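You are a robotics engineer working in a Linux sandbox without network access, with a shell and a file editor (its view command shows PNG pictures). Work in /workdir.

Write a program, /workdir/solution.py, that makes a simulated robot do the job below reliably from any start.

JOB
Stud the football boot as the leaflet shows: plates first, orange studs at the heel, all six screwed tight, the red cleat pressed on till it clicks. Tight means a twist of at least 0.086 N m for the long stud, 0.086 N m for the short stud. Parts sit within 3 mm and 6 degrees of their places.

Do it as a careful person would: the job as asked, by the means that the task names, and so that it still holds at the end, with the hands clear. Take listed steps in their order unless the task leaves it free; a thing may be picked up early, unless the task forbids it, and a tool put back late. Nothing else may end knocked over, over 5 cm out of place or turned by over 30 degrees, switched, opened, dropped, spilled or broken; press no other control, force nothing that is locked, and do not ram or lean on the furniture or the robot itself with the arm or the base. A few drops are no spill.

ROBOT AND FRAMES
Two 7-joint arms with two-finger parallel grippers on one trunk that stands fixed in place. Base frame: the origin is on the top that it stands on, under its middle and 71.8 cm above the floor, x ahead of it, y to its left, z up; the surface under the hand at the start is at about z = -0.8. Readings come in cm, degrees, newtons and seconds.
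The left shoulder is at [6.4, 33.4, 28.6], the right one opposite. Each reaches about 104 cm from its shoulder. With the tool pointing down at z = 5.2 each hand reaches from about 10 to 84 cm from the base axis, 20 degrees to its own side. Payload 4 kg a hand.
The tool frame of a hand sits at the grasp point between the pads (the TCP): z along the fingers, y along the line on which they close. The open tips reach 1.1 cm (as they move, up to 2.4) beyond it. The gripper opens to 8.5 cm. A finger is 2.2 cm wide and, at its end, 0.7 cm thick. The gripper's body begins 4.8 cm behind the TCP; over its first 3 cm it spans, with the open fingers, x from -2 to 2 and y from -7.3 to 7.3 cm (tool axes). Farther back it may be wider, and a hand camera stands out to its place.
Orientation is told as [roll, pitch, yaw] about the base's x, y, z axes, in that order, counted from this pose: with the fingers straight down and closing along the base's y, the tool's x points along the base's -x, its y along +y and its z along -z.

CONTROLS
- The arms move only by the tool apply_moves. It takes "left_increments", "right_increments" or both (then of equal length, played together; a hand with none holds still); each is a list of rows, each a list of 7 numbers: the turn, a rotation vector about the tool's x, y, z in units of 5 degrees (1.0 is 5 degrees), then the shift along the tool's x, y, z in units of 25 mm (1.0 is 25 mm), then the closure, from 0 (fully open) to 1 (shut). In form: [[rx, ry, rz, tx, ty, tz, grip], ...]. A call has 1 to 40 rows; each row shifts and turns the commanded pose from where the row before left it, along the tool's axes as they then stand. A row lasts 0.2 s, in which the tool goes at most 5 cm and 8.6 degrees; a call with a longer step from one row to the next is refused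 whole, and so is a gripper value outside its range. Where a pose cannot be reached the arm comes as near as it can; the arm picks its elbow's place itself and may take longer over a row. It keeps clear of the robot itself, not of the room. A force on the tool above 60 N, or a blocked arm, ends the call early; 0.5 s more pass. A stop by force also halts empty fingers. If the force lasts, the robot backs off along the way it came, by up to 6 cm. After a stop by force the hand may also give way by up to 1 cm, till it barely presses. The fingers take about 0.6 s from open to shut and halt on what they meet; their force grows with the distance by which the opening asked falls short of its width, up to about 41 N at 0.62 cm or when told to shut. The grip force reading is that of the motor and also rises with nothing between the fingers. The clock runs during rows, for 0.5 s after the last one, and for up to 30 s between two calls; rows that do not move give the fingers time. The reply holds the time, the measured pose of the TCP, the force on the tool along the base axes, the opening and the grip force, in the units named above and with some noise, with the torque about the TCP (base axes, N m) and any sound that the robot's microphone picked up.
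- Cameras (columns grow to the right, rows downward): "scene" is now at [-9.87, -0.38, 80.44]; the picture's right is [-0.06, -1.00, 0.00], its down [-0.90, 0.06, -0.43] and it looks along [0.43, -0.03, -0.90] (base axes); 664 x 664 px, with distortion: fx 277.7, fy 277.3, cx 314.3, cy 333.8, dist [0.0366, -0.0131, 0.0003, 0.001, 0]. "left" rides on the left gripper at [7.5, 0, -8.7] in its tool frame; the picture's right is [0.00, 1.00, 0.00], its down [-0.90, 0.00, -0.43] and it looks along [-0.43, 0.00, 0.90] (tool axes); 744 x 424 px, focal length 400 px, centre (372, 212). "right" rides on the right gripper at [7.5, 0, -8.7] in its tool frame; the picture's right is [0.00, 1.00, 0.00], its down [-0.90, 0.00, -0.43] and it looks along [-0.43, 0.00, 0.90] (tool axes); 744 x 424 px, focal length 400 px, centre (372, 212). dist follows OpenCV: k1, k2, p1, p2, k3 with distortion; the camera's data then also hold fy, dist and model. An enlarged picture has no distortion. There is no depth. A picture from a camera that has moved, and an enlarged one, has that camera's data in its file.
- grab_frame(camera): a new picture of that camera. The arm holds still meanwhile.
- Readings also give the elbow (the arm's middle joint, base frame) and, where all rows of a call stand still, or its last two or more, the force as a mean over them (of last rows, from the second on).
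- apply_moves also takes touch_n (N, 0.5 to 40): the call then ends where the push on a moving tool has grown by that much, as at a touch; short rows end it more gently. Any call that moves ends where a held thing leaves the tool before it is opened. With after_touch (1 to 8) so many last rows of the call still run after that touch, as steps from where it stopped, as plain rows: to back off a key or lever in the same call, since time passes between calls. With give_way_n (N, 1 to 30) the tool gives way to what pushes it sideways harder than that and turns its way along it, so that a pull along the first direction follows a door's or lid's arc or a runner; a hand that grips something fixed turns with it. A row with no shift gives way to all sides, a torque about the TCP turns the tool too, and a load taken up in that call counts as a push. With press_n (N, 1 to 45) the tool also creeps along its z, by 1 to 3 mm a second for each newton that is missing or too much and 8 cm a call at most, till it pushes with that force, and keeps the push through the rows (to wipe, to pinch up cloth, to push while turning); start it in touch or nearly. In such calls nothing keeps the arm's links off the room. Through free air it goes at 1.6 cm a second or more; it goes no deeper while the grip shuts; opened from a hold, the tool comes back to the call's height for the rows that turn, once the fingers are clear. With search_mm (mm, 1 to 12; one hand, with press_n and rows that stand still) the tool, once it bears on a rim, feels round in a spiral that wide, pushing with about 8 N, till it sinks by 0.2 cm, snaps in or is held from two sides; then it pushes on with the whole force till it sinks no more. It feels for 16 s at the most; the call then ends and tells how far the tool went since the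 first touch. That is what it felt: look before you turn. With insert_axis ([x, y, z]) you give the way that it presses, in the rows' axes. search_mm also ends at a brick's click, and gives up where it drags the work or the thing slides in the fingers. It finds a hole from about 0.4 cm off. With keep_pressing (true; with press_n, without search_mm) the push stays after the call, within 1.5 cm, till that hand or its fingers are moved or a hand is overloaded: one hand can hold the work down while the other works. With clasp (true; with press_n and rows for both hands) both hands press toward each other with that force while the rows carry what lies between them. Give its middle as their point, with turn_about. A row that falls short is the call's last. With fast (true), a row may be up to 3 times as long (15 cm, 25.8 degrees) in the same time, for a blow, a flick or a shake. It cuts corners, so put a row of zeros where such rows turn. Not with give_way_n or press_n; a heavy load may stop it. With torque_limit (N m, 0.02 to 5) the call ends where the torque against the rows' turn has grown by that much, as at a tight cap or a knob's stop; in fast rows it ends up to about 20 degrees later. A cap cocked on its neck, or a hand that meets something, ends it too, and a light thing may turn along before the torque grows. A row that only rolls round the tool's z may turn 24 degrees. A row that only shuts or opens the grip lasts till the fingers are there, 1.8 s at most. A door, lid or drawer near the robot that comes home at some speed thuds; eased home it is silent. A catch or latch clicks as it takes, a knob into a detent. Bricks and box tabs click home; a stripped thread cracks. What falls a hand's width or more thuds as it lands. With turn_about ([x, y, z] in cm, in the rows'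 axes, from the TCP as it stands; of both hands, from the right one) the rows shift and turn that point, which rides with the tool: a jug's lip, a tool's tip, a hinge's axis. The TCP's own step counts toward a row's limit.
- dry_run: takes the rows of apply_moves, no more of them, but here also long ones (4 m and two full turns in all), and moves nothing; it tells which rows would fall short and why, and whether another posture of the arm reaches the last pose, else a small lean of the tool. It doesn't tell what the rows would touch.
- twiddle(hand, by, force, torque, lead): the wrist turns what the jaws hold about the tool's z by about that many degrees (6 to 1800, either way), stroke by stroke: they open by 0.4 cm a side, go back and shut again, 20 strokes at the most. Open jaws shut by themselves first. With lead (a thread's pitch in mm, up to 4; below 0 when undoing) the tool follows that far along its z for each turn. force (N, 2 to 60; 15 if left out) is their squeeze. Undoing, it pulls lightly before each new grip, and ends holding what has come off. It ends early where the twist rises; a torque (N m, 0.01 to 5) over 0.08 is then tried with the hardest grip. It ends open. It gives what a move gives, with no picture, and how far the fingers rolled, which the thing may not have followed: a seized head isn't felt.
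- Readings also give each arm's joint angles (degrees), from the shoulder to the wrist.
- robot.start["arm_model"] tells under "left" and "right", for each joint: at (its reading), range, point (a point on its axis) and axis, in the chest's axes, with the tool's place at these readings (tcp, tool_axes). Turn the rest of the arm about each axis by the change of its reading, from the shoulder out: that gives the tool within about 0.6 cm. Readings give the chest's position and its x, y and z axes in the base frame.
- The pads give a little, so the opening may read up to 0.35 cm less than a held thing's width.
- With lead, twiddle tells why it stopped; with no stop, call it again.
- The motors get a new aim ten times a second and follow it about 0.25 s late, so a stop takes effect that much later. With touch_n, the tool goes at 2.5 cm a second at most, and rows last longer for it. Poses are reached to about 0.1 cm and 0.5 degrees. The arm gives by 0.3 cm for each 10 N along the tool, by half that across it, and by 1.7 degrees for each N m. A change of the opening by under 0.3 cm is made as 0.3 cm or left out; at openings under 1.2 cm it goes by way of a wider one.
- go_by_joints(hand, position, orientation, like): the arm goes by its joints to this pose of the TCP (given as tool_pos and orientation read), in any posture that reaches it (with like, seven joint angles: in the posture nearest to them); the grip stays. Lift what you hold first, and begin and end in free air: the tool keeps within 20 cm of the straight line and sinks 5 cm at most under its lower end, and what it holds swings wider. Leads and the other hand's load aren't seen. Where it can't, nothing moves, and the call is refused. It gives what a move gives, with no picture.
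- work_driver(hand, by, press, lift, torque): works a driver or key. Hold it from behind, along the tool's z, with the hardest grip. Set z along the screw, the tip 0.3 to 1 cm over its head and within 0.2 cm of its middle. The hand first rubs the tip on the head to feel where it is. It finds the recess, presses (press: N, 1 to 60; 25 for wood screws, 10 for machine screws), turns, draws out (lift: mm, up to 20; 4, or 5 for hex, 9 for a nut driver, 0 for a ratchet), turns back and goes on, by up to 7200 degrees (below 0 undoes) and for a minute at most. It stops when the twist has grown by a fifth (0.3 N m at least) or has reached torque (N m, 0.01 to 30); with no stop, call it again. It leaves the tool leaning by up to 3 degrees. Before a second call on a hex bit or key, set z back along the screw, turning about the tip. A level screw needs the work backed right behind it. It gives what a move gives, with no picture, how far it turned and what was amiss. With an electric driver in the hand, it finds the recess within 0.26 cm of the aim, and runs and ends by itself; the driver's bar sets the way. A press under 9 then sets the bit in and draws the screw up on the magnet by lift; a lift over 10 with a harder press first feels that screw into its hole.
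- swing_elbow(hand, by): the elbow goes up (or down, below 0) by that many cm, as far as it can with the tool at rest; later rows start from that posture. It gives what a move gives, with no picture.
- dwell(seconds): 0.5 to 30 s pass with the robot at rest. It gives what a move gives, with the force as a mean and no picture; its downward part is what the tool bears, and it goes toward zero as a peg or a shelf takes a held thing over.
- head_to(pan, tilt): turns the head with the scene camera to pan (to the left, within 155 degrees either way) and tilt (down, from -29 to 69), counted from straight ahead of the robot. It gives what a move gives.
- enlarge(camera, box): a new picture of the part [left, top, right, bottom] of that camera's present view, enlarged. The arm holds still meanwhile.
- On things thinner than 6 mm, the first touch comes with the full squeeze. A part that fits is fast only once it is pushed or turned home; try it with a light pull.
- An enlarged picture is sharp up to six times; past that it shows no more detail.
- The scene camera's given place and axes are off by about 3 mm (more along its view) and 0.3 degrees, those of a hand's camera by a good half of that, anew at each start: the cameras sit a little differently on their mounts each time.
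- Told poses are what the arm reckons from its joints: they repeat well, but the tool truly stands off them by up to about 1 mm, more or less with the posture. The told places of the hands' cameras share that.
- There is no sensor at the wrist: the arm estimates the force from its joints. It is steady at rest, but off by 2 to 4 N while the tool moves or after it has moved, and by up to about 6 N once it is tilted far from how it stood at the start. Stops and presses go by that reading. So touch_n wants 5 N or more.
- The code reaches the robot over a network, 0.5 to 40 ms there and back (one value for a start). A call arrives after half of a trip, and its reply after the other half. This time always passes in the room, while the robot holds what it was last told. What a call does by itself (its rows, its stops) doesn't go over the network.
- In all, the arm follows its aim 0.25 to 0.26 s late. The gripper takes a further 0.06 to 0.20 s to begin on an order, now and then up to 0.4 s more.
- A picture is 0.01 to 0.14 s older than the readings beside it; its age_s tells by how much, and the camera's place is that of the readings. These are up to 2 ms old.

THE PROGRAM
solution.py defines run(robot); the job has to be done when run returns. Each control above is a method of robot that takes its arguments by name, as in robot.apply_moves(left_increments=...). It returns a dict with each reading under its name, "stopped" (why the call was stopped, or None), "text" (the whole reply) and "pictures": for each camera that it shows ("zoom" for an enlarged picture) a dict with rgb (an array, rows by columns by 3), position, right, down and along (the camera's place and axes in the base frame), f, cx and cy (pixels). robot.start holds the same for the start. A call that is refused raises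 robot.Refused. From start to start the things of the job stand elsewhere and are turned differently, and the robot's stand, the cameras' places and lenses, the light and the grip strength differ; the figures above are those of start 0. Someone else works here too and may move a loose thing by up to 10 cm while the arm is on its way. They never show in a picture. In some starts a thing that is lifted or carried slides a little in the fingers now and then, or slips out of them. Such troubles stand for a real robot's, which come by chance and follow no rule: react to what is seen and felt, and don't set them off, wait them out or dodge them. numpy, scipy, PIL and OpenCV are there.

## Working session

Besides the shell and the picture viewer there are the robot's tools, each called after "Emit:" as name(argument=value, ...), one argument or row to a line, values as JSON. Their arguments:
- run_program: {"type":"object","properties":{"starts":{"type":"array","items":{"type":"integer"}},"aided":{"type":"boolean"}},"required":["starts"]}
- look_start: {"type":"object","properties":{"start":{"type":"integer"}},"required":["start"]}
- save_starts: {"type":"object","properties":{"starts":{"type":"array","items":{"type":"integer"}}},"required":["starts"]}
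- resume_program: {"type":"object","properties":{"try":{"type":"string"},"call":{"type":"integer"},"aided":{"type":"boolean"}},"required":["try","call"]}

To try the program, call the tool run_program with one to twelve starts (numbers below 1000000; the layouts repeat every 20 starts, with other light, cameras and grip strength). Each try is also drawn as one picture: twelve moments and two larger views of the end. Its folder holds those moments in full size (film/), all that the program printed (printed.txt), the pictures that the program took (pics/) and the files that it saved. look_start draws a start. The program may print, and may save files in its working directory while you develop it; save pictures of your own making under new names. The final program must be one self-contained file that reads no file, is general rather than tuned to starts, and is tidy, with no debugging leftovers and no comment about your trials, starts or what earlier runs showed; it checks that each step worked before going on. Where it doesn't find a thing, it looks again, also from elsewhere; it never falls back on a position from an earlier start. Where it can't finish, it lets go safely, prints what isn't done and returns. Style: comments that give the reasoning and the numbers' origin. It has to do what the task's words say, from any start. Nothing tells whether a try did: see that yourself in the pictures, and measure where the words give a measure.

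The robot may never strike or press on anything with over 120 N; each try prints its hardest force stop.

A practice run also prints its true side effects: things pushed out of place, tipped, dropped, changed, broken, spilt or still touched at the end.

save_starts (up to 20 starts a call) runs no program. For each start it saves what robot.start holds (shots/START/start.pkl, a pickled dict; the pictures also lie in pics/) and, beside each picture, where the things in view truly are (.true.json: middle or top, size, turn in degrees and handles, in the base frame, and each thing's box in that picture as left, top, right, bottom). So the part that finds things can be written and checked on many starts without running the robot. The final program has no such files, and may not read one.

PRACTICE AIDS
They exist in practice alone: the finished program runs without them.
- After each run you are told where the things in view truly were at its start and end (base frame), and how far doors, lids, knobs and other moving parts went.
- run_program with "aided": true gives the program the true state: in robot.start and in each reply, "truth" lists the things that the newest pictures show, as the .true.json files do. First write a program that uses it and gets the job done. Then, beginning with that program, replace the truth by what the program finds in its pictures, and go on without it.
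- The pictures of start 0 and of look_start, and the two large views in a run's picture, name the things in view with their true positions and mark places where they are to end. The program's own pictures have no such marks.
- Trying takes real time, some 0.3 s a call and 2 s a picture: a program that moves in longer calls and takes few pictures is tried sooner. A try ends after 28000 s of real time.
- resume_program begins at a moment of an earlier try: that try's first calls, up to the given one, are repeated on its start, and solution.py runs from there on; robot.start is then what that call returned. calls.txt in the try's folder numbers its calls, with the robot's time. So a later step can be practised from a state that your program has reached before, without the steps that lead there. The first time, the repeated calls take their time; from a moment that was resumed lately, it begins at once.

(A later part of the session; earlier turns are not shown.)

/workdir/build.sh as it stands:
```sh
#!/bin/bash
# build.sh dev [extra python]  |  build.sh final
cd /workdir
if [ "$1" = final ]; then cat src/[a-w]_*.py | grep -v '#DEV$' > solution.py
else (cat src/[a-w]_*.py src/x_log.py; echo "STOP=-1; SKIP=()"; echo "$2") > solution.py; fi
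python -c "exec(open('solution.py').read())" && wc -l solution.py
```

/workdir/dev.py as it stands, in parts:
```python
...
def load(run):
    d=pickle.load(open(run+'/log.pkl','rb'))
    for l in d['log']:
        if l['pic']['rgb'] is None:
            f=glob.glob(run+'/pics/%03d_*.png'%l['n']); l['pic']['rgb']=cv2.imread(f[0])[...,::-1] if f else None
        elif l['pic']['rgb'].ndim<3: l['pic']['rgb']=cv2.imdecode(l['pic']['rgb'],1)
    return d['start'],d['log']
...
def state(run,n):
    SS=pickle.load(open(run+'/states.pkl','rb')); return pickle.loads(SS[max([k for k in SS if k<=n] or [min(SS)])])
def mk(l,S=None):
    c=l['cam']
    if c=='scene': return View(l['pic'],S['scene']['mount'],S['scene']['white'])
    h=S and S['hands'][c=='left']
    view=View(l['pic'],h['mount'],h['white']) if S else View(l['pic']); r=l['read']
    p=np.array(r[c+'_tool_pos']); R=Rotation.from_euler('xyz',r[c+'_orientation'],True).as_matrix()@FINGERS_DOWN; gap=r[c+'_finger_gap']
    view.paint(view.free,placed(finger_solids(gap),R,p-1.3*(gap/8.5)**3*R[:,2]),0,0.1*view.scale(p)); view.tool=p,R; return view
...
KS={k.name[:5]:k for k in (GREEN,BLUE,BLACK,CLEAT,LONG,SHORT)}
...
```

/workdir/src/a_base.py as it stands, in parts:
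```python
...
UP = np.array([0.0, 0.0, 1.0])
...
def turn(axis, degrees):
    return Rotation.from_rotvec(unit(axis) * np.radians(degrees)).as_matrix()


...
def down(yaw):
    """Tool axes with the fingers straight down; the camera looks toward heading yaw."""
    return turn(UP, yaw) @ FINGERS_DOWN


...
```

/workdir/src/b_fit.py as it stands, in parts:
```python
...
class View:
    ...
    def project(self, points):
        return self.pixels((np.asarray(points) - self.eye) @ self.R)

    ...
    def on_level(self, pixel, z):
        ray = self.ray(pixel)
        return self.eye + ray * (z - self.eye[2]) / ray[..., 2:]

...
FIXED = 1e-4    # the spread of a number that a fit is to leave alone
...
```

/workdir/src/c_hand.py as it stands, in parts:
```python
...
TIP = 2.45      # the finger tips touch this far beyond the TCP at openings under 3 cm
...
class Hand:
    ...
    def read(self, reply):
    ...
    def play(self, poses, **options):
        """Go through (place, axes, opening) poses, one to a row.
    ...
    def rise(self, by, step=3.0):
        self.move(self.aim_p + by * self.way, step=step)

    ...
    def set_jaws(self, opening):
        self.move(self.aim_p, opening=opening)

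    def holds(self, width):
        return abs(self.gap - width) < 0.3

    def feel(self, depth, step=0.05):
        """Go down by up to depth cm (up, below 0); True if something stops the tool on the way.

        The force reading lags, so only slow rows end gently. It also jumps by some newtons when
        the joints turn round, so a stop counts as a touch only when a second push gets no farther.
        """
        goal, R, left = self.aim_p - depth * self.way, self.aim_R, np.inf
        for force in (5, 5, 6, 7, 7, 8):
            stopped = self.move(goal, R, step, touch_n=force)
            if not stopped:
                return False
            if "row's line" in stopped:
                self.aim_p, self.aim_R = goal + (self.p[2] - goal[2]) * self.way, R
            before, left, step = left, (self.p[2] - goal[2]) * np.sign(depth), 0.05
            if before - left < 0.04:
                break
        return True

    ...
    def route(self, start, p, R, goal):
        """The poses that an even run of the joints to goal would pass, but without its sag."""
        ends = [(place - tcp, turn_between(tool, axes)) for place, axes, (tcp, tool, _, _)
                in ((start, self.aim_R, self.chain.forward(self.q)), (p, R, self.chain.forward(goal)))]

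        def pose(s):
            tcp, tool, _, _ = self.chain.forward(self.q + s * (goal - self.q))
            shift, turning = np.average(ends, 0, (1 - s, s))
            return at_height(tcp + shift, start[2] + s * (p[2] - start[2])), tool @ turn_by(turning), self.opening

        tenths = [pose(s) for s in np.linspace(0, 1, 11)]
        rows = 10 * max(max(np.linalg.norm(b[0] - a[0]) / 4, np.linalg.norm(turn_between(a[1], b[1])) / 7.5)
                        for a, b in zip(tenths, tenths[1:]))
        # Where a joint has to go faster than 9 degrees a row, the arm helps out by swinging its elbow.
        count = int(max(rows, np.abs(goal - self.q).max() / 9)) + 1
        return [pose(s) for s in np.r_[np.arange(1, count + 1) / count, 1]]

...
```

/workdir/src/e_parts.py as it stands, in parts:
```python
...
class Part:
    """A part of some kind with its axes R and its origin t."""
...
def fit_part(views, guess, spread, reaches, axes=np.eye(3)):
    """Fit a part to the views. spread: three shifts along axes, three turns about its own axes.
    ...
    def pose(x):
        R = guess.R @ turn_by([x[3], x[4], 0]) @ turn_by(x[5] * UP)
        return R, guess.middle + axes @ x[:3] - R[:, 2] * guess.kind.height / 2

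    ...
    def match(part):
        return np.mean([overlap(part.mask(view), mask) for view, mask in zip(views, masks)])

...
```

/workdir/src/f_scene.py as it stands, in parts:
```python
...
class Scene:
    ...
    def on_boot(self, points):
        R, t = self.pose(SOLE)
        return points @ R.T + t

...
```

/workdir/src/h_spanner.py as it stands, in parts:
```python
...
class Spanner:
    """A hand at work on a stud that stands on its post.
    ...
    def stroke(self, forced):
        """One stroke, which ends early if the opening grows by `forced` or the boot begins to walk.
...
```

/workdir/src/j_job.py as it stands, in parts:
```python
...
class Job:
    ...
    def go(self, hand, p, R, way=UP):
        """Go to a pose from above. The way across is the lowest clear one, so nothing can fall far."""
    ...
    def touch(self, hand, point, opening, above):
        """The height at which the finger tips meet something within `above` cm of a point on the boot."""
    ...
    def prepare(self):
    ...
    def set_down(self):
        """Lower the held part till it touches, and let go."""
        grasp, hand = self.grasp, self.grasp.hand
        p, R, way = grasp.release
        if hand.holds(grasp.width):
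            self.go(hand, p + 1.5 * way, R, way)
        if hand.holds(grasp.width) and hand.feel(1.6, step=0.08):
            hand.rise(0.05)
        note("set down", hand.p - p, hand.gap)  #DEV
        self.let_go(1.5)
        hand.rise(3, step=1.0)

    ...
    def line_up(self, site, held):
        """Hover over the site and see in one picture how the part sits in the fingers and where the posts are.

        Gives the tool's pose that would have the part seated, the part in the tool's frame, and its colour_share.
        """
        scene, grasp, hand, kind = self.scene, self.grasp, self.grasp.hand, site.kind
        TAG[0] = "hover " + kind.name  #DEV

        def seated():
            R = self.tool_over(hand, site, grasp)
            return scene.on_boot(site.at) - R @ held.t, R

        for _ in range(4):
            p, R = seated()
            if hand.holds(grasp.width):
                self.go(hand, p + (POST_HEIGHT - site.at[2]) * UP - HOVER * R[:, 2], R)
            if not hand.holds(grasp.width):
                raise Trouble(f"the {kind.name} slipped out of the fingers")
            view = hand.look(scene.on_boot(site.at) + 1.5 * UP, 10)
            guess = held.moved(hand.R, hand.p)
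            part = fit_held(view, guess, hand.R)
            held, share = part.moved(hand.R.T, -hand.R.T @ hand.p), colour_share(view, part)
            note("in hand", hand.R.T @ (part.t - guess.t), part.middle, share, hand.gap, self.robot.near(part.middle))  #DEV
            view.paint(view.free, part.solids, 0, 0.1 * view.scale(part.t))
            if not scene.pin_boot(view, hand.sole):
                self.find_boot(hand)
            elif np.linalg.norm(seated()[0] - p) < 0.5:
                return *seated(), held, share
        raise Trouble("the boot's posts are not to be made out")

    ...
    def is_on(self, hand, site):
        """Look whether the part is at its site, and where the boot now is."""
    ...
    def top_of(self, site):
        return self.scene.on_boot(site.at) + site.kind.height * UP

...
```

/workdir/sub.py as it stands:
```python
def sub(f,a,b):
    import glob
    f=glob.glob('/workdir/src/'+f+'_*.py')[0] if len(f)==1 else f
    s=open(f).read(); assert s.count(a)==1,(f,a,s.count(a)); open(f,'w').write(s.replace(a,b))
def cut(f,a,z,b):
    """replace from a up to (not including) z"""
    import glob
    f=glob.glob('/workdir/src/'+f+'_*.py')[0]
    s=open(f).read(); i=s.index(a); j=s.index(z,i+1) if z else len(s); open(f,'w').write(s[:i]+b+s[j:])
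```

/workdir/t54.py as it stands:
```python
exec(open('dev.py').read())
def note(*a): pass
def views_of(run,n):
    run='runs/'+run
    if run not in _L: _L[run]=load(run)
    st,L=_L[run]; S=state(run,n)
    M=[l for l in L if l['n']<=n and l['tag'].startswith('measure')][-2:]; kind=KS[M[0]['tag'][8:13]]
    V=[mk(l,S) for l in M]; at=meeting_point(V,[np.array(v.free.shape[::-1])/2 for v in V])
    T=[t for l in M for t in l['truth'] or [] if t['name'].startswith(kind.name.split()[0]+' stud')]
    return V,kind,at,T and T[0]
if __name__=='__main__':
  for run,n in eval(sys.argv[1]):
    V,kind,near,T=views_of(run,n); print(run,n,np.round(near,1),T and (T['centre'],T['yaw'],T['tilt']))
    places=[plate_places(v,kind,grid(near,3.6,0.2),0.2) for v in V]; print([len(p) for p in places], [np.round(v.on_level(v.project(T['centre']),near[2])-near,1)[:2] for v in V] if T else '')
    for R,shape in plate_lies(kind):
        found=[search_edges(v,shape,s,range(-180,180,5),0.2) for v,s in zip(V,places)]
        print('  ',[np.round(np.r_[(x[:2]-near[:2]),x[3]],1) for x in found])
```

View /workdir/pics/a.png

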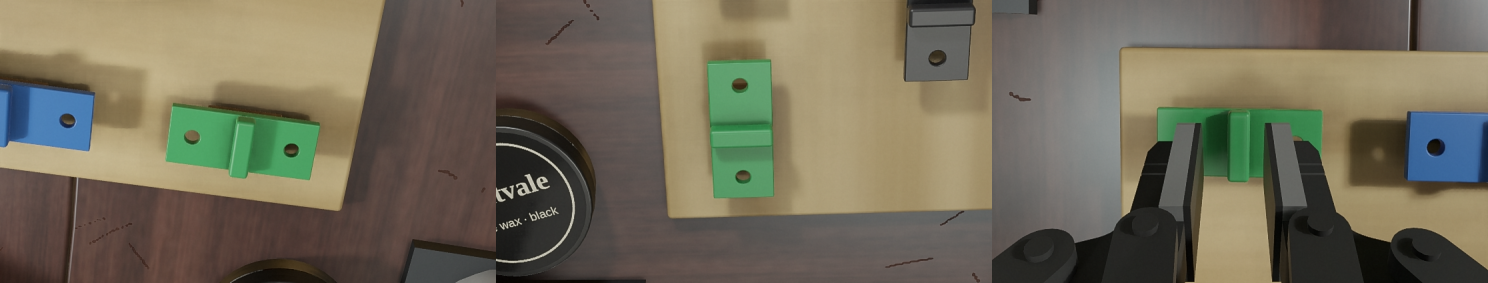

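```bash
cd /workdir && sed -n '58,62p;82,86p' runs/034_start317/trace.txt | cut -c1-260; cat > t58.py <<'E'
exec(open('t54.py').read().split("if __name__")[0])
for n in (61,86):
    V,kind,near,T=views_of('034_start317',n); print(near,T['centre'],T['yaw'])
    g=Part(kind,turn(UP,T['yaw']),np.array([20.31,23.57,1.82])-0.55*UP)
    for v in V:
        p,s=fit_part([v],g,[.5,.5,FIXED,FIXED,FIXED,3],[.5,.3,.2,.1,.07]); print(p.middle-g.middle,s,v.on_level(v.project(g.middle),near[2])-near)
E
python t58.py; grep -E "^(57|81) .*loose" runs/034_start317/notes.txt | grep -oE "\('green'[^)]*\)"; grep -E " find 248" runs/034_start317/notes.txt | head -4
```

```text
58 135.3 apply l 19  [22.01,12.17,33.08] [-0.1,-0.2,100.1] F [0.3,0.1,1.8] T 0.09 g 8.53 0.2 q [42,-6,-9,108,-1,78,29] footb [22.7,-2.2,7.4] y-91.0 t0 
59 enlarge left measure green plate
60 138.3 apply l 12  [31.62,23.53,32.95] [0.0,0.2,-180.0] F [0.8,-0.1,1.4] T 0.13 g 8.53 0.2 q [23,-5,3,107,0,78,-20] blue  [30.2,23.9,1.8] y-88.0 t0 
61 enlarge left measure green plate
62 153.2 apply l 2  [31.59,23.55,33.0] [0.0,0.0,-180.0] F [-1.3,-0.8,0.5] T 0.0 g 1.76 0.0 q [23,-5,3,107,0,78,-20] blue  [30.2,23.9,1.8] y-88.0 t0 
82 200.3 apply l 20  [22.08,12.14,33.0] [-0.2,0.0,100.3] F [-0.6,-0.1,-0.1] T 0.14 g 1.76 0.2 q [4,-7,-42,107,-5,78,35] footb [22.7,-2.2,7.4] y-91.0 t0 
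83 201.8 apply l 2  [22.05,12.13,32.98] [-0.1,0.0,99.9] F [-1.3,0.6,0.1] T 0.15 g 8.53 0.0 q [4,-7,-42,107,-5,78,36] footb [22.7,-2.2,7.4] y-91.0 t0 
84 enlarge left measure green plate
85 204.8 apply l 12  [31.59,23.52,32.94] [0.1,0.0,-180.0] F [0.0,-0.3,-1.0] T -0.01 g 8.53 0.0 q [-13,-5,-30,106,-2,78,-16] blue  [30.2,23.9,1.8] y-88.0 t0 
86 enlarge left measure green plate
[20.06  23.457  1.483] [20.3, 23.7, 1.8] -88.0
[-0.04   0.026 -0.   ] 0.9170361535398699 [ 0.225  0.272 -0.   ]
[ 0.272 -0.038 -0.   ] 0.8807727471000875 [ 0.091  0.113 -0.   ]
[20.022 23.368  1.485] [20.2, 23.6, 1.8] -88.0
[-0.028  0.008 -0.   ] 0.9178907898604686 [0.263 0.361 0.   ]
[ 0.013 -0.015 -0.   ] 0.9433796537129356 [0.129 0.202 0.   ]
('green', 20.0, 23.6, 1.8)
('green', 29.5, 50.1, -0.0)
('green', 20.0, 23.5, 1.8)
('green', 29.5, 50.1, -0.0)
8 17s find 248 [25.13 19.64 -0.5 1.69] 0.97
55 128s find 248 [25.3 19.74 -0.73 1.71] 0.96
79 193s find 248 [25.3 19.74 -0.73 1.68] 0.97
130 289s find 248 [25.3 19.74 -0.73 1.7 ] 0.96
```

```bash
cd /workdir && cat > t59.py <<'E'
exec(open('dev.py').read())
def note(*a): pass
rows=[]
for run in sys.argv[1:]:
    st,L=load(run); N=open(run+'/notes.txt').read().split('\n')
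    for line in N:
        m=re.match(r'(\d+) \S+ near \[(.*?)\] \[(.*?)\] (\S+)',line)
        if not m or float(m[4])<0.5: continue
        n=int(m[1]); mid=np.array(m[2].split(),float); S=state(run,n)
        M=[l for l in L if l['n']<=n and l['cam']!='scene'][-3:]; kind=KS[M[0]['tag'][8:13]]
        T=min([t for t in M[1]['truth']],key=lambda t:np.linalg.norm(t['centre']-mid))
        if T['tilt']>1: continue
        g=Part(kind,turn(UP,T['yaw']),mid-kind.height/2*UP)
        for l in M[:2]:
            v=mk(l,S); p,s=fit_part([v],g,[.5,.5,FIXED,FIXED,FIXED,10],[.3,.2,.1,.07])
            rows.append((l['pic'].get('age_s'),np.linalg.norm(p.middle-g.middle),run[-3:],l['n']))
a=np.array([r[:2] for r in rows],float)
for lo,hi in((0,.04),(.04,.07),(.07,.1),(.1,.2)):
    s=a[(a[:,0]>=lo)&(a[:,0]<hi),1]; len(s) and print(lo,len(s),np.percentile(s,[50,90,100]))
print([(r[0],round(float(r[1]),2),r[2],r[3]) for r in sorted(rows,key=lambda r:-r[1])[:5]])
l=[l for l in load('runs/034_start317')[1] if l['n'] in(59,61)]; print([x['pic'].get('age_s') for x in l], l[0]['pic'].keys())
E
python t59.py runs/034_start{301,303,307,309,310,313} > o1.txt & python t59.py runs/034_start{314,315,316,317,318,319} > o2.txt; wait; cat o1.txt o2.txt; grep -B7 "did not go on" runs/034_start313/notes.txt | cut -c1-200;  grep -B5 "did not go on" runs/034_start316/notes.txt | cut -c1-200
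```

```text
0 55 [0.02  0.056 0.078]
0.04 15 [0.026 0.05  0.06 ]
0.1 40 [0.016 0.073 0.138]
[(0.12, 0.14, '310', 1034), (0.118, 0.09, '310', 169), (0.112, 0.09, '313', 206), (0.102, 0.09, '313', 204), (0.033, 0.08, '301', 1210)]
[0.104, 0.136] dict_keys(['position', 'right', 'down', 'along', 'f', 'cx', 'cy', 'age_s', 'rgb'])
0 52 [0.022 0.048 0.11 ]
0.04 28 [0.026 0.048 0.068]
0.1 26 [0.023 0.054 0.075]
[(0.018, 0.11, '318', 396), (0.121, 0.08, '317', 1191), (0.039, 0.07, '319', 715), (0.045, 0.07, '316', 64), (0.115, 0.06, '317', 917)]
[0.104, 0.136] dict_keys(['position', 'right', 'down', 'along', 'f', 'cx', 'cy', 'age_s', 'rgb'])
114 234s grasp left [29.7 22.75 4.54] [-0.01 0.17 -0.98] [ 0.08 -0.98 -0.17] 17.92 1.8 {'lean': -10, 'rest': 0, 'set_lean': 0, 'direct': True, 't': ([-0.18, 0. , 2.95]), 'worth': 19.0} ((0.45000001026
119 255s near [29.71 22.94 2.07] [ 0.02 0.02 -0.07] 0.52 0.94
126 264s closed [-0.01 0.02 0.01] 0.81
130 271s in hand [ 0. -0.03 0.01] [25.35 -7.28 18.87] 0.9 0.81 blue [25.3, -7.3, 18.8] y-84.0 t0
130 271s pin [ 24.87 -2.45 14.52 276.03] [-0.01 -0.04 -0. -0.06] [-0.02 0.02 0. 0.01] 0.77
135 276s settled [0.02 0.01 1.23]
136 279s touch [-0.06 0.01 0.58] blue [25.3, -6.8, 15.7] y-84.0 t0
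140 294s TROUBLE the blue plate did not go on
424 816s closed [-0.01 0.02 -0.07] 1.71
429 826s in hand [ 0.09 -0.01 0.16] [28.04 13.98 19.11] 0.89 1.71 long [28.0, 13.9, 19.1] y-59.0 t0
429 826s pin [ 24.9 6.43 14.83 270.68] [ 0.21 0.06 -0. 0.17] [ 0.03 -0.04 -0. -0.03] 0.66
434 831s settled [ 0.01 -0.08 0.94]
435 834s touch [ 0.09 -0. 0.44] long [26.9, 14.0, 16.9] y-66.0 t3
439 849s TROUBLE the long stud did not go on
```

```bash
cd /workdir && python - <<'E'
import re,glob
for r in sorted(glob.glob('runs/034_*')):
    N=open(r+'/notes.txt').read().split('\n'); S=[l for l in N if ' stroke ' in l or ' SITE ' in l]+[' SITE ']; out=[]
    for a,b in zip(S,S[1:]):
        if ' stroke ' in a and ' SITE ' in b:
            m=re.search(r'stroke (\d+) \[(.*?)\] (\S+) \[(.*?)\]',a); g=eval('['+m[2]+']'); d=[float(x) for x in m[4].split()]
            out.append('%s/%.2f/%.0f%s'%(m[1],g[-1]-min(g),float(m[3]),'W'*((d[0]**2+d[1]**2)**.5>.27)))
    print(r[-3:],*out)
print([re.search(r'\] (\S+) \[',l)[1] for l in open('runs/034_start316/notes.txt') if ' stroke ' in l][:22])
E
grep -h " height " runs/034_*/notes.txt | awk '{print $4}' | sort -n | awk '{a[NR]=$1} END{print a[1],a[int(NR/2)],a[NR-2],a[NR-1],a[NR]}'
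```

```text
301 2205/0.09/23 2194/0.09/28 2205/0.09/29 2194/0.13/30 2351/0.00/27W 2351/0.00/28W
303 2182/0.10/29 2171/0.10/28 2194/0.10/34 2205/0.10/25 2351/0.04/26W 2327/0.10/23W
307 2205/0.11/24 2205/0.11/31 2216/0.14/32 2182/0.08/29 2290/0.08/23W 2303/0.08/30W
309 2194/0.08/24 2194/0.08/23 2194/0.08/24 2329/0.12/25 2290/0.12/29W 2351/0.00/23W
310 2205/0.08/23 2160/0.08/23 2194/0.12/32 2228/0.08/32 2339/0.04/27 2290/0.08/24W
313 2205/0.10/30 2205/0.08/29 2182/0.08/24 2182/0.08/25 2230/0.08/24 2266/0.08/30
314 2239/0.09/26 2205/0.07/27 2182/0.09/27 2194/0.07/26 2254/0.09/27W 2230/0.07/28
315 2194/0.10/26 2194/0.10/26 2228/0.07/26 2228/0.07/24 2303/0.07/25W 2351/0.00/24W
316 2228/0.10/19 2239/0.10/21 2216/0.10/24 2205/0.13/25 2339/0.10/28W 2303/0.10/31W
317 2194/0.08/27 2205/0.08/26 2205/0.13/22 2205/0.08/26 2254/0.05/30W 2290/0.08/26W
318 2182/0.12/28 2205/0.08/29 2205/0.08/23 2194/0.08/30 2351/0.00/22W 2278/0.08/23W
319 2216/0.12/27 2205/0.08/21 2194/0.08/26 2216/0.08/26 2266/0.08/28W 2278/0.12/22W
['17.5', '18.5', '17.9', '21.6', '21.3', '21.5', '22.0', '22.8', '19.4', '17.8', '18.4', '18.6', '21.5', '22.2', '21.9', '22.0', '22.2', '20.7', '18.0', '21.4', '20.8', '21.8']
-0.26 -0.04 0.07 0.08 0.08
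```

```bash
cd /workdir && grep " stroke " runs/034_start301/notes.txt | tail -9 | cut -c1-210; echo; grep " stroke " runs/034_start309/notes.txt | tail -8 | cut -c1-210; n=$(grep " stroke " runs/034_start301/notes.txt | tail -1 | cut -d' ' -f1); sed -n "$((n-16)),$((n+1))p" runs/034_start301/trace.txt | cut -c1-175
```

```text
1399 2415s stroke 2072 [1.67, 1.67, 1.67, 1.67, 1.67] 25.4 [ 0.01 -0.06 0.02] [-1. -1. 0.5] short [25.9, -6.4, 16.0] y-135.0 t0
1407 2425s stroke 2121 [1.67, 1.67, 1.67, 1.67, 1.67] 26.2 [-0.01 -0.01 0.01] [-1. -1.1 0.3] short [25.9, -6.4, 16.0] y180.0 t0
1415 2435s stroke 2169 [1.73, 1.67, 1.67, 1.67, 1.67] 25.6 [-0.02 -0.03 0. ] [-2.6 -2.5 0.6] short [25.9, -6.4, 16.0] y135.0 t0
1423 2444s stroke 2218 [1.67, 1.67, 1.67, 1.67, 1.67] 27.9 [-0.03 -0.05 -0.02] [-1.6 -0.6 1.6] short [25.9, -6.4, 16.0] y90.0 t0
1431 2454s stroke 2266 [1.73, 1.67, 1.67, 1.64, 1.67] 25.4 [ 0.01 -0.14 -0.02] [-0.1 -4.3 1.9] short [25.9, -6.6, 16.0] y49.0 t0
1437 2461s stroke 2290 [1.67, 1.67, 1.67] 27.5 [ 0.09 -0.36 -0.06] [ 1.6 -6.9 1.3] short [25.9, -6.8, 16.0] y30.0 t0
1442 2467s stroke 2303 [1.8, 1.76] 28.9 [ 0.13 -0.27 -0.04] [ 2.6 -4.8 0.7] short [25.9, -7.0, 16.0] y29.0 t0
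1448 2473s stroke 2327 [1.8, 1.76, 1.67] 27.0 [ 0.1 -0.4 -0.06] [ 2.9 -6.5 1. ] short [25.9, -7.3, 16.0] y25.0 t0
1454 2480s stroke 2351 [1.8, 1.8, 1.73] 28.1 [ 0.15 -0.4 0. ] [ 2.7 -7.5 0.3] short [25.8, -7.6, 16.0] y20.0 t0

1356 2340s stroke 2218 [1.68, 1.68, 1.68, 1.68, 1.68] 22.3 [-0. -0. 0.03] [1. 0. 0.9] short [31.9, -10.1, 16.0] y-49.0 t0
1364 2350s stroke 2266 [1.64, 1.64, 1.64, 1.68, 1.68] 29.6 [-0.01 -0.18 -0.06] [ 3.5 -2.4 0.4] short [31.9, -10.3, 16.0] y-90.0 t0
1370 2358s stroke 2290 [1.68, 1.68, 1.72] 24.2 [ 0.02 -0.39 -0.08] [ 2.4 -7.4 -0.8] short [31.9, -10.6, 16.0] y-105.0 t0
1375 2364s stroke 2303 [1.76, 1.68] 23.7 [ 0.15 -0.36 -0.08] [ 5.4 -7.1 0.2] short [31.9, -10.9, 16.0] y-106.0 t0
1380 2369s stroke 2315 [1.76, 1.68] 29.6 [ 0.12 -0.31 -0.05] [ 3.2 -6.2 0.7] short [31.9, -11.2, 16.0] y-106.0 t0
1385 2374s stroke 2327 [1.76, 1.68] 24.0 [ 0.12 -0.36 -0.05] [ 3. -6.9 4.7] short [31.9, -11.4, 16.0] y-105.0 t0
1390 2379s stroke 2339 [1.76, 1.68] 29.0 [ 0.13 -0.33 -0.03] [ 2.9 -6.6 0.7] short [31.9, -11.7, 16.0] y-106.0 t0
1395 2385s stroke 2351 [1.76, 1.68] 22.8 [ 0.18 -0.27 -0.04] [ 3.7 -5.7 0.3] short [31.9, -11.9, 16.0] y-105.0 t0
1438 2462.2 apply r 2  [26.23,-6.69,17.8] [0.0,0.1,-176.1] F [-1.2,-0.6,1.1] T -0.04 g 2.32 0.0 q [41,14,-14,118,4,49,-53] short [25.9,-6.8,16.0] y30.0 t0 
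1439 2463.1 apply r 2  [26.23,-6.68,17.81] [0.0,0.1,-176.1] F [-1.2,-0.6,1.1] T -0.03 g 2.32 0.0 q [41,14,-14,118,4,49,-53] short [25.9,-6.8,16.0] y30.0 t0 
1440 2464.6 apply r 5  [26.22,-6.54,17.82] [0.1,0.1,-152.1] F [-1.1,0.4,-0.3] T -0.04 g 2.32 0.0 q [38,14,-18,118,6,49,-31] short [25.9,-6.8,16.0] y30.0 t0 
1441 2465.7 apply r 2  [26.29,-6.75,17.77] [0.2,0.1,-152.0] F [2.2,-4.2,-0.5] T -0.16 g 1.8 30.7 q [37,14,-18,118,6,49,-31] short [25.9,-6.9,16.0] y30.0 t0 
1442 2466.8 apply r 3  [26.4,-6.89,17.77] [0.4,-0.1,-164.1] F [2.6,-4.8,0.7] T -0.18 g 1.76 28.9 q [39,14,-16,118,5,49,-42] short [25.9,-7.0,16.0] y29.0 t0 
1443 2468.3 apply r 2  [26.28,-6.82,17.87] [-0.1,0.0,-164.2] F [-0.4,-0.9,0.5] T -0.25 g 2.36 0.0 q [39,14,-16,118,5,49,-42] short [25.9,-7.0,16.0] y29.0 t0 
1444 2469.2 apply r 2  [26.28,-6.82,17.86] [-0.1,0.0,-164.2] F [-0.3,-0.8,0.6] T -0.24 g 2.36 0.0 q [39,14,-16,118,5,49,-42] short [25.9,-7.0,16.0] y29.0 t0 
1445 2470.3 apply r 3  [26.31,-6.78,17.82] [-0.1,0.0,-152.0] F [0.1,-1.2,1.2] T -0.23 g 2.36 0.0 q [37,14,-18,118,6,49,-30] short [25.9,-7.0,16.0] y29.0 t0 
1446 2471.2 apply r 2  [26.39,-6.92,17.77] [0.1,-0.1,-152.1] F [-0.2,-5.3,6.5] T -0.15 g 1.8 31.0 q [37,14,-18,118,6,49,-30] short [25.9,-7.1,16.0] y29.0 t0 
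1447 2472.3 apply r 3  [26.46,-7.09,17.77] [0.3,0.2,-164.2] F [1.7,-5.6,1.9] T -0.13 g 1.76 29.4 q [39,14,-16,118,5,49,-42] short [25.9,-7.2,16.0] y25.0 t0 
1448 2473.4 apply r 3  [26.47,-7.27,17.75] [0.4,0.1,-176.3] F [2.9,-6.5,1.0] T -0.24 g 1.67 27.0 q [41,14,-13,118,5,49,-53] short [25.9,-7.3,16.0] y25.0 t0 
1449 2474.8 apply r 2  [26.45,-7.22,17.77] [0.0,0.1,-176.3] F [-1.4,-0.8,0.9] T -0.13 g 2.39 0.1 q [40,14,-13,118,4,48,-52] short [25.9,-7.3,16.0] y25.0 t0 
1450 2475.8 apply r 2  [26.45,-7.22,17.77] [0.0,0.1,-176.3] F [-1.4,-0.8,0.9] T -0.16 g 2.39 0.0 q [40,14,-13,118,4,48,-52] short [25.9,-7.3,16.0] y25.0 t0 
1451 2477.3 apply r 5  [26.43,-7.0,17.76] [0.1,0.1,-151.8] F [-0.9,0.1,1.0] T -0.13 g 2.39 0.1 q [37,14,-18,118,6,49,-30] short [25.9,-7.3,16.0] y25.0 t0 
1452 2478.2 apply r 2  [26.43,-7.12,17.84] [0.1,0.0,-151.8] F [0.8,-1.1,1.0] T -0.03 g 1.8 30.4 q [37,14,-18,118,6,49,-30] short [25.9,-7.4,16.0] y25.0 t0 
1453 2479.3 apply r 3  [26.54,-7.37,17.79] [0.2,-0.1,-164.1] F [3.7,-5.7,1.1] T -0.15 g 1.8 30.1 q [38,14,-16,118,5,49,-41] short [25.8,-7.5,16.0] y20.0 t0 
1454 2480.4 apply r 3  [26.59,-7.55,17.81] [0.4,0.0,-176.1] F [2.7,-7.5,0.3] T -0.12 g 1.73 28.1 q [40,14,-13,118,4,49,-52] short [25.8,-7.6,16.0] y20.0 t0 
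1455 2481.3 apply r 2  [26.51,-7.46,17.78] [-0.1,0.1,-176.2] F [-1.4,-0.8,0.4] T -0.07 g 2.32 0.1 q [40,13,-13,119,4,48,-52] short [25.8,-7.6,16.0] y20.0 t0 
```

```bash
cd /workdir && grep -l -E "twiddle|torque" e*.py x*.py; for f in $(grep -l -E "twiddle|torque" e*.py x*.py | tail -3); do echo "== $f"; cut -c1-220 $f | head -30; done; python - <<'E'
import pickle
d=pickle.load(open('runs/034_start301/log.pkl','rb'))['log']
print([t for t in d[-1]['truth'] if t['name'].startswith('short')][0])
E
grep -E "STATE" runs/034_start301/notes.txt | tail -4;  grep -E "STATE" runs/034_start309/notes.txt | tail -2; cat st.py
```

```text
{'name': 'short stud', 'centre': [26.2, -2.0, 16.0], 'size': [1.8, 1.8, 1.5], 'yaw': -58.0, 'tilt': 0, 'foot_top_z': [15.2, 16.7]}
1156 2016s STATE is_on
1167 2033s STATE fit
1241 2164s STATE is_on
1457 2483s STATE is_on
1174 2052s STATE is_on
1398 2388s STATE is_on
import sys,pickle,base64
s=pickle.loads(pickle.load(open(sys.argv[1]+'/states.pkl','rb'))[int(sys.argv[2])])
if '019_' in sys.argv[1]:
    C=pickle.load(open('cal2.pkl','rb')); k=int(sys.argv[1].split('start')[1])
    s['scene']['table']+=0.12
    for i in (1,2,3): s['places'][i][2]+=0.12
    for h,c in zip(s['hands'],('right','left')): h['mount']=C[k,c][1][4:]
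print("STATE=%r"%base64.b64encode(pickle.dumps(s)))
```

```bash
cd /workdir && cat > t60.py <<'E'
import re,glob,sys,numpy as np,collections
G=collections.defaultdict(list)
for r in sorted(glob.glob('runs/034_*')+glob.glob('runs/028_*')):
    T={int(l.split()[0]):l for l in open(r+'/trace.txt')}
    S=[l for l in open(r+'/notes.txt') if ' stroke ' in l or ' SITE ' in l]+['0 SITE ']; free=[]; hard=[]; site=''
    for a in S:
        if ' SITE ' in a:
            if hard and free:
                base=np.mean(free[-20:]); G['sd'].append(np.std(free[-20:]))
                for k,t in hard: G[k].append(t-base)
                if all(k=='walk' for k,t in hard): G['per walked stud'].append(np.mean([t for k,t in hard])-base)
            free=[];hard=[]; continue
        m=re.search(r'stroke (\d+) \[(.*?)\] (\S+) \[(.*?)\]',a); g=eval('['+m[2]+']'); d=np.array(m[4].split(),float); n=int(a.split()[0])
        ts=[float(re.search(r' T (\S+)',T[k])[1]) for k in range(n-len(g)+2,n+1)]
        if g[-1]-min(g)>0.065 and g[-1]>1.7: hard.append(('forced',ts[-1]))
        elif np.hypot(*d[:2])>0.28: hard.append(('walk',ts[-1]))
        elif len(g)>2 and int(m[1])<2180: free+=ts
for k,v in G.items(): print(k,len(v),np.round([np.mean(v),np.std(v),np.std(v)/len(v)**.5],3))
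print(np.round(sorted(G['per walked stud']),2))
E
python t60.py
```

```text
sd 125 [0.067 0.015 0.001]
forced 109 [0.148 0.094 0.009]
walk 98 [0.063 0.096 0.01 ]
per walked stud 16 [0.053 0.027 0.007]
[0.   0.02 0.02 0.04 0.04 0.04 0.04 0.04 0.06 0.06 0.06 0.07 0.07 0.09
 0.1  0.1 ]
```

```bash
cd /workdir && python - <<'E'
from sub import *
sub('c','''        return [pose(s) for s in np.r_[np.arange(1, count + 1) / count, 1]]''','''        # The last two rows stand still: a picture is older than its pose, so the arm must be at rest by then.
        return [pose(s) for s in np.r_[np.arange(1, count + 1) / count, 1, 1]]''')
sub('c','''    def feel(self, depth, step=0.05):''','''    def is_empty(self):
        """Whether the jaws, told to shut, have nothing at all between them."""
        return self.gap < 0.15

    def feel(self, depth, step=0.05):''')
sub('j','''        """Lower the held part till it touches, and let go."""''','''        """Lower the held part till it touches, however it has shifted in the fingers, and let go."""''')
sub('j','''        if hand.holds(grasp.width):
            self.go(hand, p + 1.5 * way, R, way)
        if hand.holds(grasp.width) and hand.feel''','''        if not hand.is_empty():
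            self.go(hand, p + 1.5 * way, R, way)
        if not hand.is_empty() and hand.feel''')
sub('j','slipped out of the fingers")','has slipped in the fingers")')
E
cat > e11.py <<'E'
def exp(J):
    J.prepare(); sc=J.scene; r,l=J.hands
    def tr(tag):
        T=J.robot.truth; b=[t for t in T if t['name']=='football boot']
        print(tag,b and (b[0]['centre'][:2],b[0]['yaw']),[min(T,key=lambda t:np.linalg.norm(t['centre']-sc.on_boot(s.at)-UP))['yaw'] for s in sc.sites[6:]])
    J.is_on(r,sc.sites[9]); tr('before')
    J.touch(l,J.top_of(sc.sites[5]),0.0,above=1.2)
    l.play([(l.aim_p,l.aim_R,0.0)]*10,press_n=30,keep_pressing=True); print(l.force,l.p)
    J.park=lambda but=None:None
    for site in (sc.sites[9],sc.sites[8]):
        r.set_jaws(Spanner.LOOSE); post=sc.on_boot(site.at); S=Spanner(r,sc,site); S.yaw=S.beside
        J.go(r,post+(TIP+3)*UP,down(S.yaw))
        for sq in (26,41):
            S.shut=S.width-(0.45 if sq<30 else 0.75); S.SQUEEZE=sq; sw=S.swing
            for i in range(3):
                g,w=S.stroke(1 if i else 0.065); print(sq,g,w,r.squeeze,r.force,l.force,end=' '); tr('')
        r.rise(3)
    r.rise(5); l.aim_p=l.p; l.rise(4)
Job.run=exp
E
./build.sh dev "$(python st.py runs/034_start301 1457)
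$(cat e11.py)"
```

```text
2314 solution.py
```

Emit:
resume_program(
  try="034_start301",
  call=1457,
  aided=true,
)

```text
start 301: the program ran to its end; ended at 2585 s after 70 calls; force stops 2, the hardest at 60 N; side effects: boot stud toe a is still touched; picture: runs/035_start301/film.png
truly, at the start (base frame, cm): football boot middle [23.5, 3.1, 7.9], turned -85.0 degrees; black stud plate middle [26.3, 21.7, 2.4], turned -88.0 degrees; blue stud plate middle [31.1, 29.9, 2.4], turned -88.0 degrees; green stud plate middle [21.1, 29.5, 2.4], turned -88.0 degrees; long stud middle [27.6, -34.8, 0.9], turned -16.0 degrees; long stud middle [34.1, -14.6, 1.7], turned -85.0 degrees; short stud middle [23.0, -18.9, 1.4], turned -18.0 degrees; short stud middle [38.5, -31.7, 0.7], turned 170.0 degrees; short stud middle [25.4, -13.6, 1.4], turned 153.0 degrees; short stud middle [28.6, -21.1, 1.4], turned -85.0 degrees; centre cleat middle [33.5, -23.3, 1.5], turned -170.0 degrees; football boot leaflet middle [51.6, -24.3, 13.1], turned -88.0 degrees; right insole middle [58.7, 20.3, 0.5], turned 11.0 degrees; left insole middle [58.1, 21.1, 0.1], turned 13.0 degrees; boot stud board middle [28.6, -21.1, 0.3], turned -85.0 degrees; yellow toothbrush middle [50.7, 29.9, 0.6], turned 20.0 degrees
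truly, at the end (base frame, cm): football boot middle [23.9, -0.4, 7.9], turned -88.0 degrees; black stud plate middle [23.7, 8.5, 15.4], turned -88.0 degrees; blue stud plate middle [24.1, -3.5, 15.4], turned -88.0 degrees; green stud plate middle [24.1, -9.2, 15.4], turned -88.0 degrees; long stud middle [25.5, 8.5, 16.2], turned -27.0 degrees; long stud middle [21.6, 8.4, 16.2], turned -120.0 degrees; short stud middle [26.7, -3.5, 16.0], turned -55.0 degrees; short stud middle [26.3, -9.1, 16.0], turned -133.0 degrees; short stud middle [22.1, -9.2, 16.0], turned 128.0 degrees; short stud middle [21.3, -3.6, 16.0], turned -118.0 degrees; centre cleat middle [23.8, 0.8, 15.7], turned 177.0 degrees; sticker middle [34.0, 7.0, -0.1], turned -76.0 degrees; boot stud board middle [28.6, -20.7, 0.3], turned -86.0 degrees; stud plate board middle [26.2, 25.7, 0.9], turned -88.0 degrees; right desk drawer middle [6.2, -21.4, -9.6], slid to 0.0 (shut 0.0, open 26.0); football boot leaflet middle [51.6, -24.3, 13.1], turned -88.0 degrees
truly, parts that move: lamp head turns from 0 (shut) to 30 (open) degrees: 0.1 at the start, 0.1 to 0.1 on the way, 0.1 at the end; lamp switch turns from 0 (shut) to 60 (open) degrees: 60 at the start, 60 to 60 on the way, 60 at the end; left desk drawer slides from 0 (shut) to 260 (open) mm: 0 at the start, 0 to 0 on the way, 0 at the end; right desk drawer slides from 0 (shut) to 260 (open) mm: 0 at the start, 0 to 0 on the way, 0 at the end
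before ([23.4, 1.1], -88.0) [-121.0, -58.0, 114.0, 20.0]
[-5.   4.  21.6] [25.12  9.7  19.59]
26 [1.8, 1.8, 1.8] True 0.1 [-1.5 -1.1  0.4] [-5.   4.  21.6]  ([23.5, 0.7], -88.0) [-120.0, -57.0, 116.0, -1.0]
26 [1.67, 1.67, 1.64] True 0.1 [-1.1  0.1  0.1] [-5.   4.  21.6]  ([23.6, 0.6], -88.0) [-120.0, -56.0, 116.0, -21.0]
26 [1.8, 1.8, 1.8, 1.8] True 0.1 [-1.  -1.4  0.8] [-5.   4.  21.6]  ([23.6, 0.4], -88.0) [-120.0, -56.0, 117.0, -57.0]
41 [1.8, 1.76, 1.76] True 0.0 [-0.8 -0.8  0.8] [-5.   4.  21.6]  ([23.7, 0.1], -88.0) [-120.0, -56.0, 117.0, -80.0]
41 [1.67, 1.67, 1.67] True 0.0 [-0.3 -0.5  0.6] [-5.   4.  21.6]  ([23.8, -0.1], -88.0) [-119.0, -56.0, 117.0, -109.0]
41 [1.8, 1.8, 1.8] True 0.0 [-1.5  0.   0.7] [-5.   4.  21.6]  ([23.9, -0.3], -88.0) [-119.0, -56.0, 117.0, -134.0]
26 [1.44, 1.37, 1.37, 1.37, 1.37] False 0.3 [-1.   1.1  4. ] [-5.   4.  21.6]  ([23.9, -0.3], -88.0) [-119.0, -55.0, 133.0, -133.0]
y", line 2228, in run
    Job(robot).run()
  File "solution.py", line 2311, in exp
    g,w=S.stroke(1 if i else 0.065); print(sq,g,w,r.squeeze,r.force,l.force,end=' '); tr('')
  File "solution.py", line 1695, in stroke
    span = self.take_hold()
  File "solution.py", line 1679, in take_hold
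    raise Trouble(f"the {self.site.name} is not between the fingers")
<run_path>.Trouble: the first short stud on the green plate is not between the fingers

clock 2585.4 real 251 cpu 3
```

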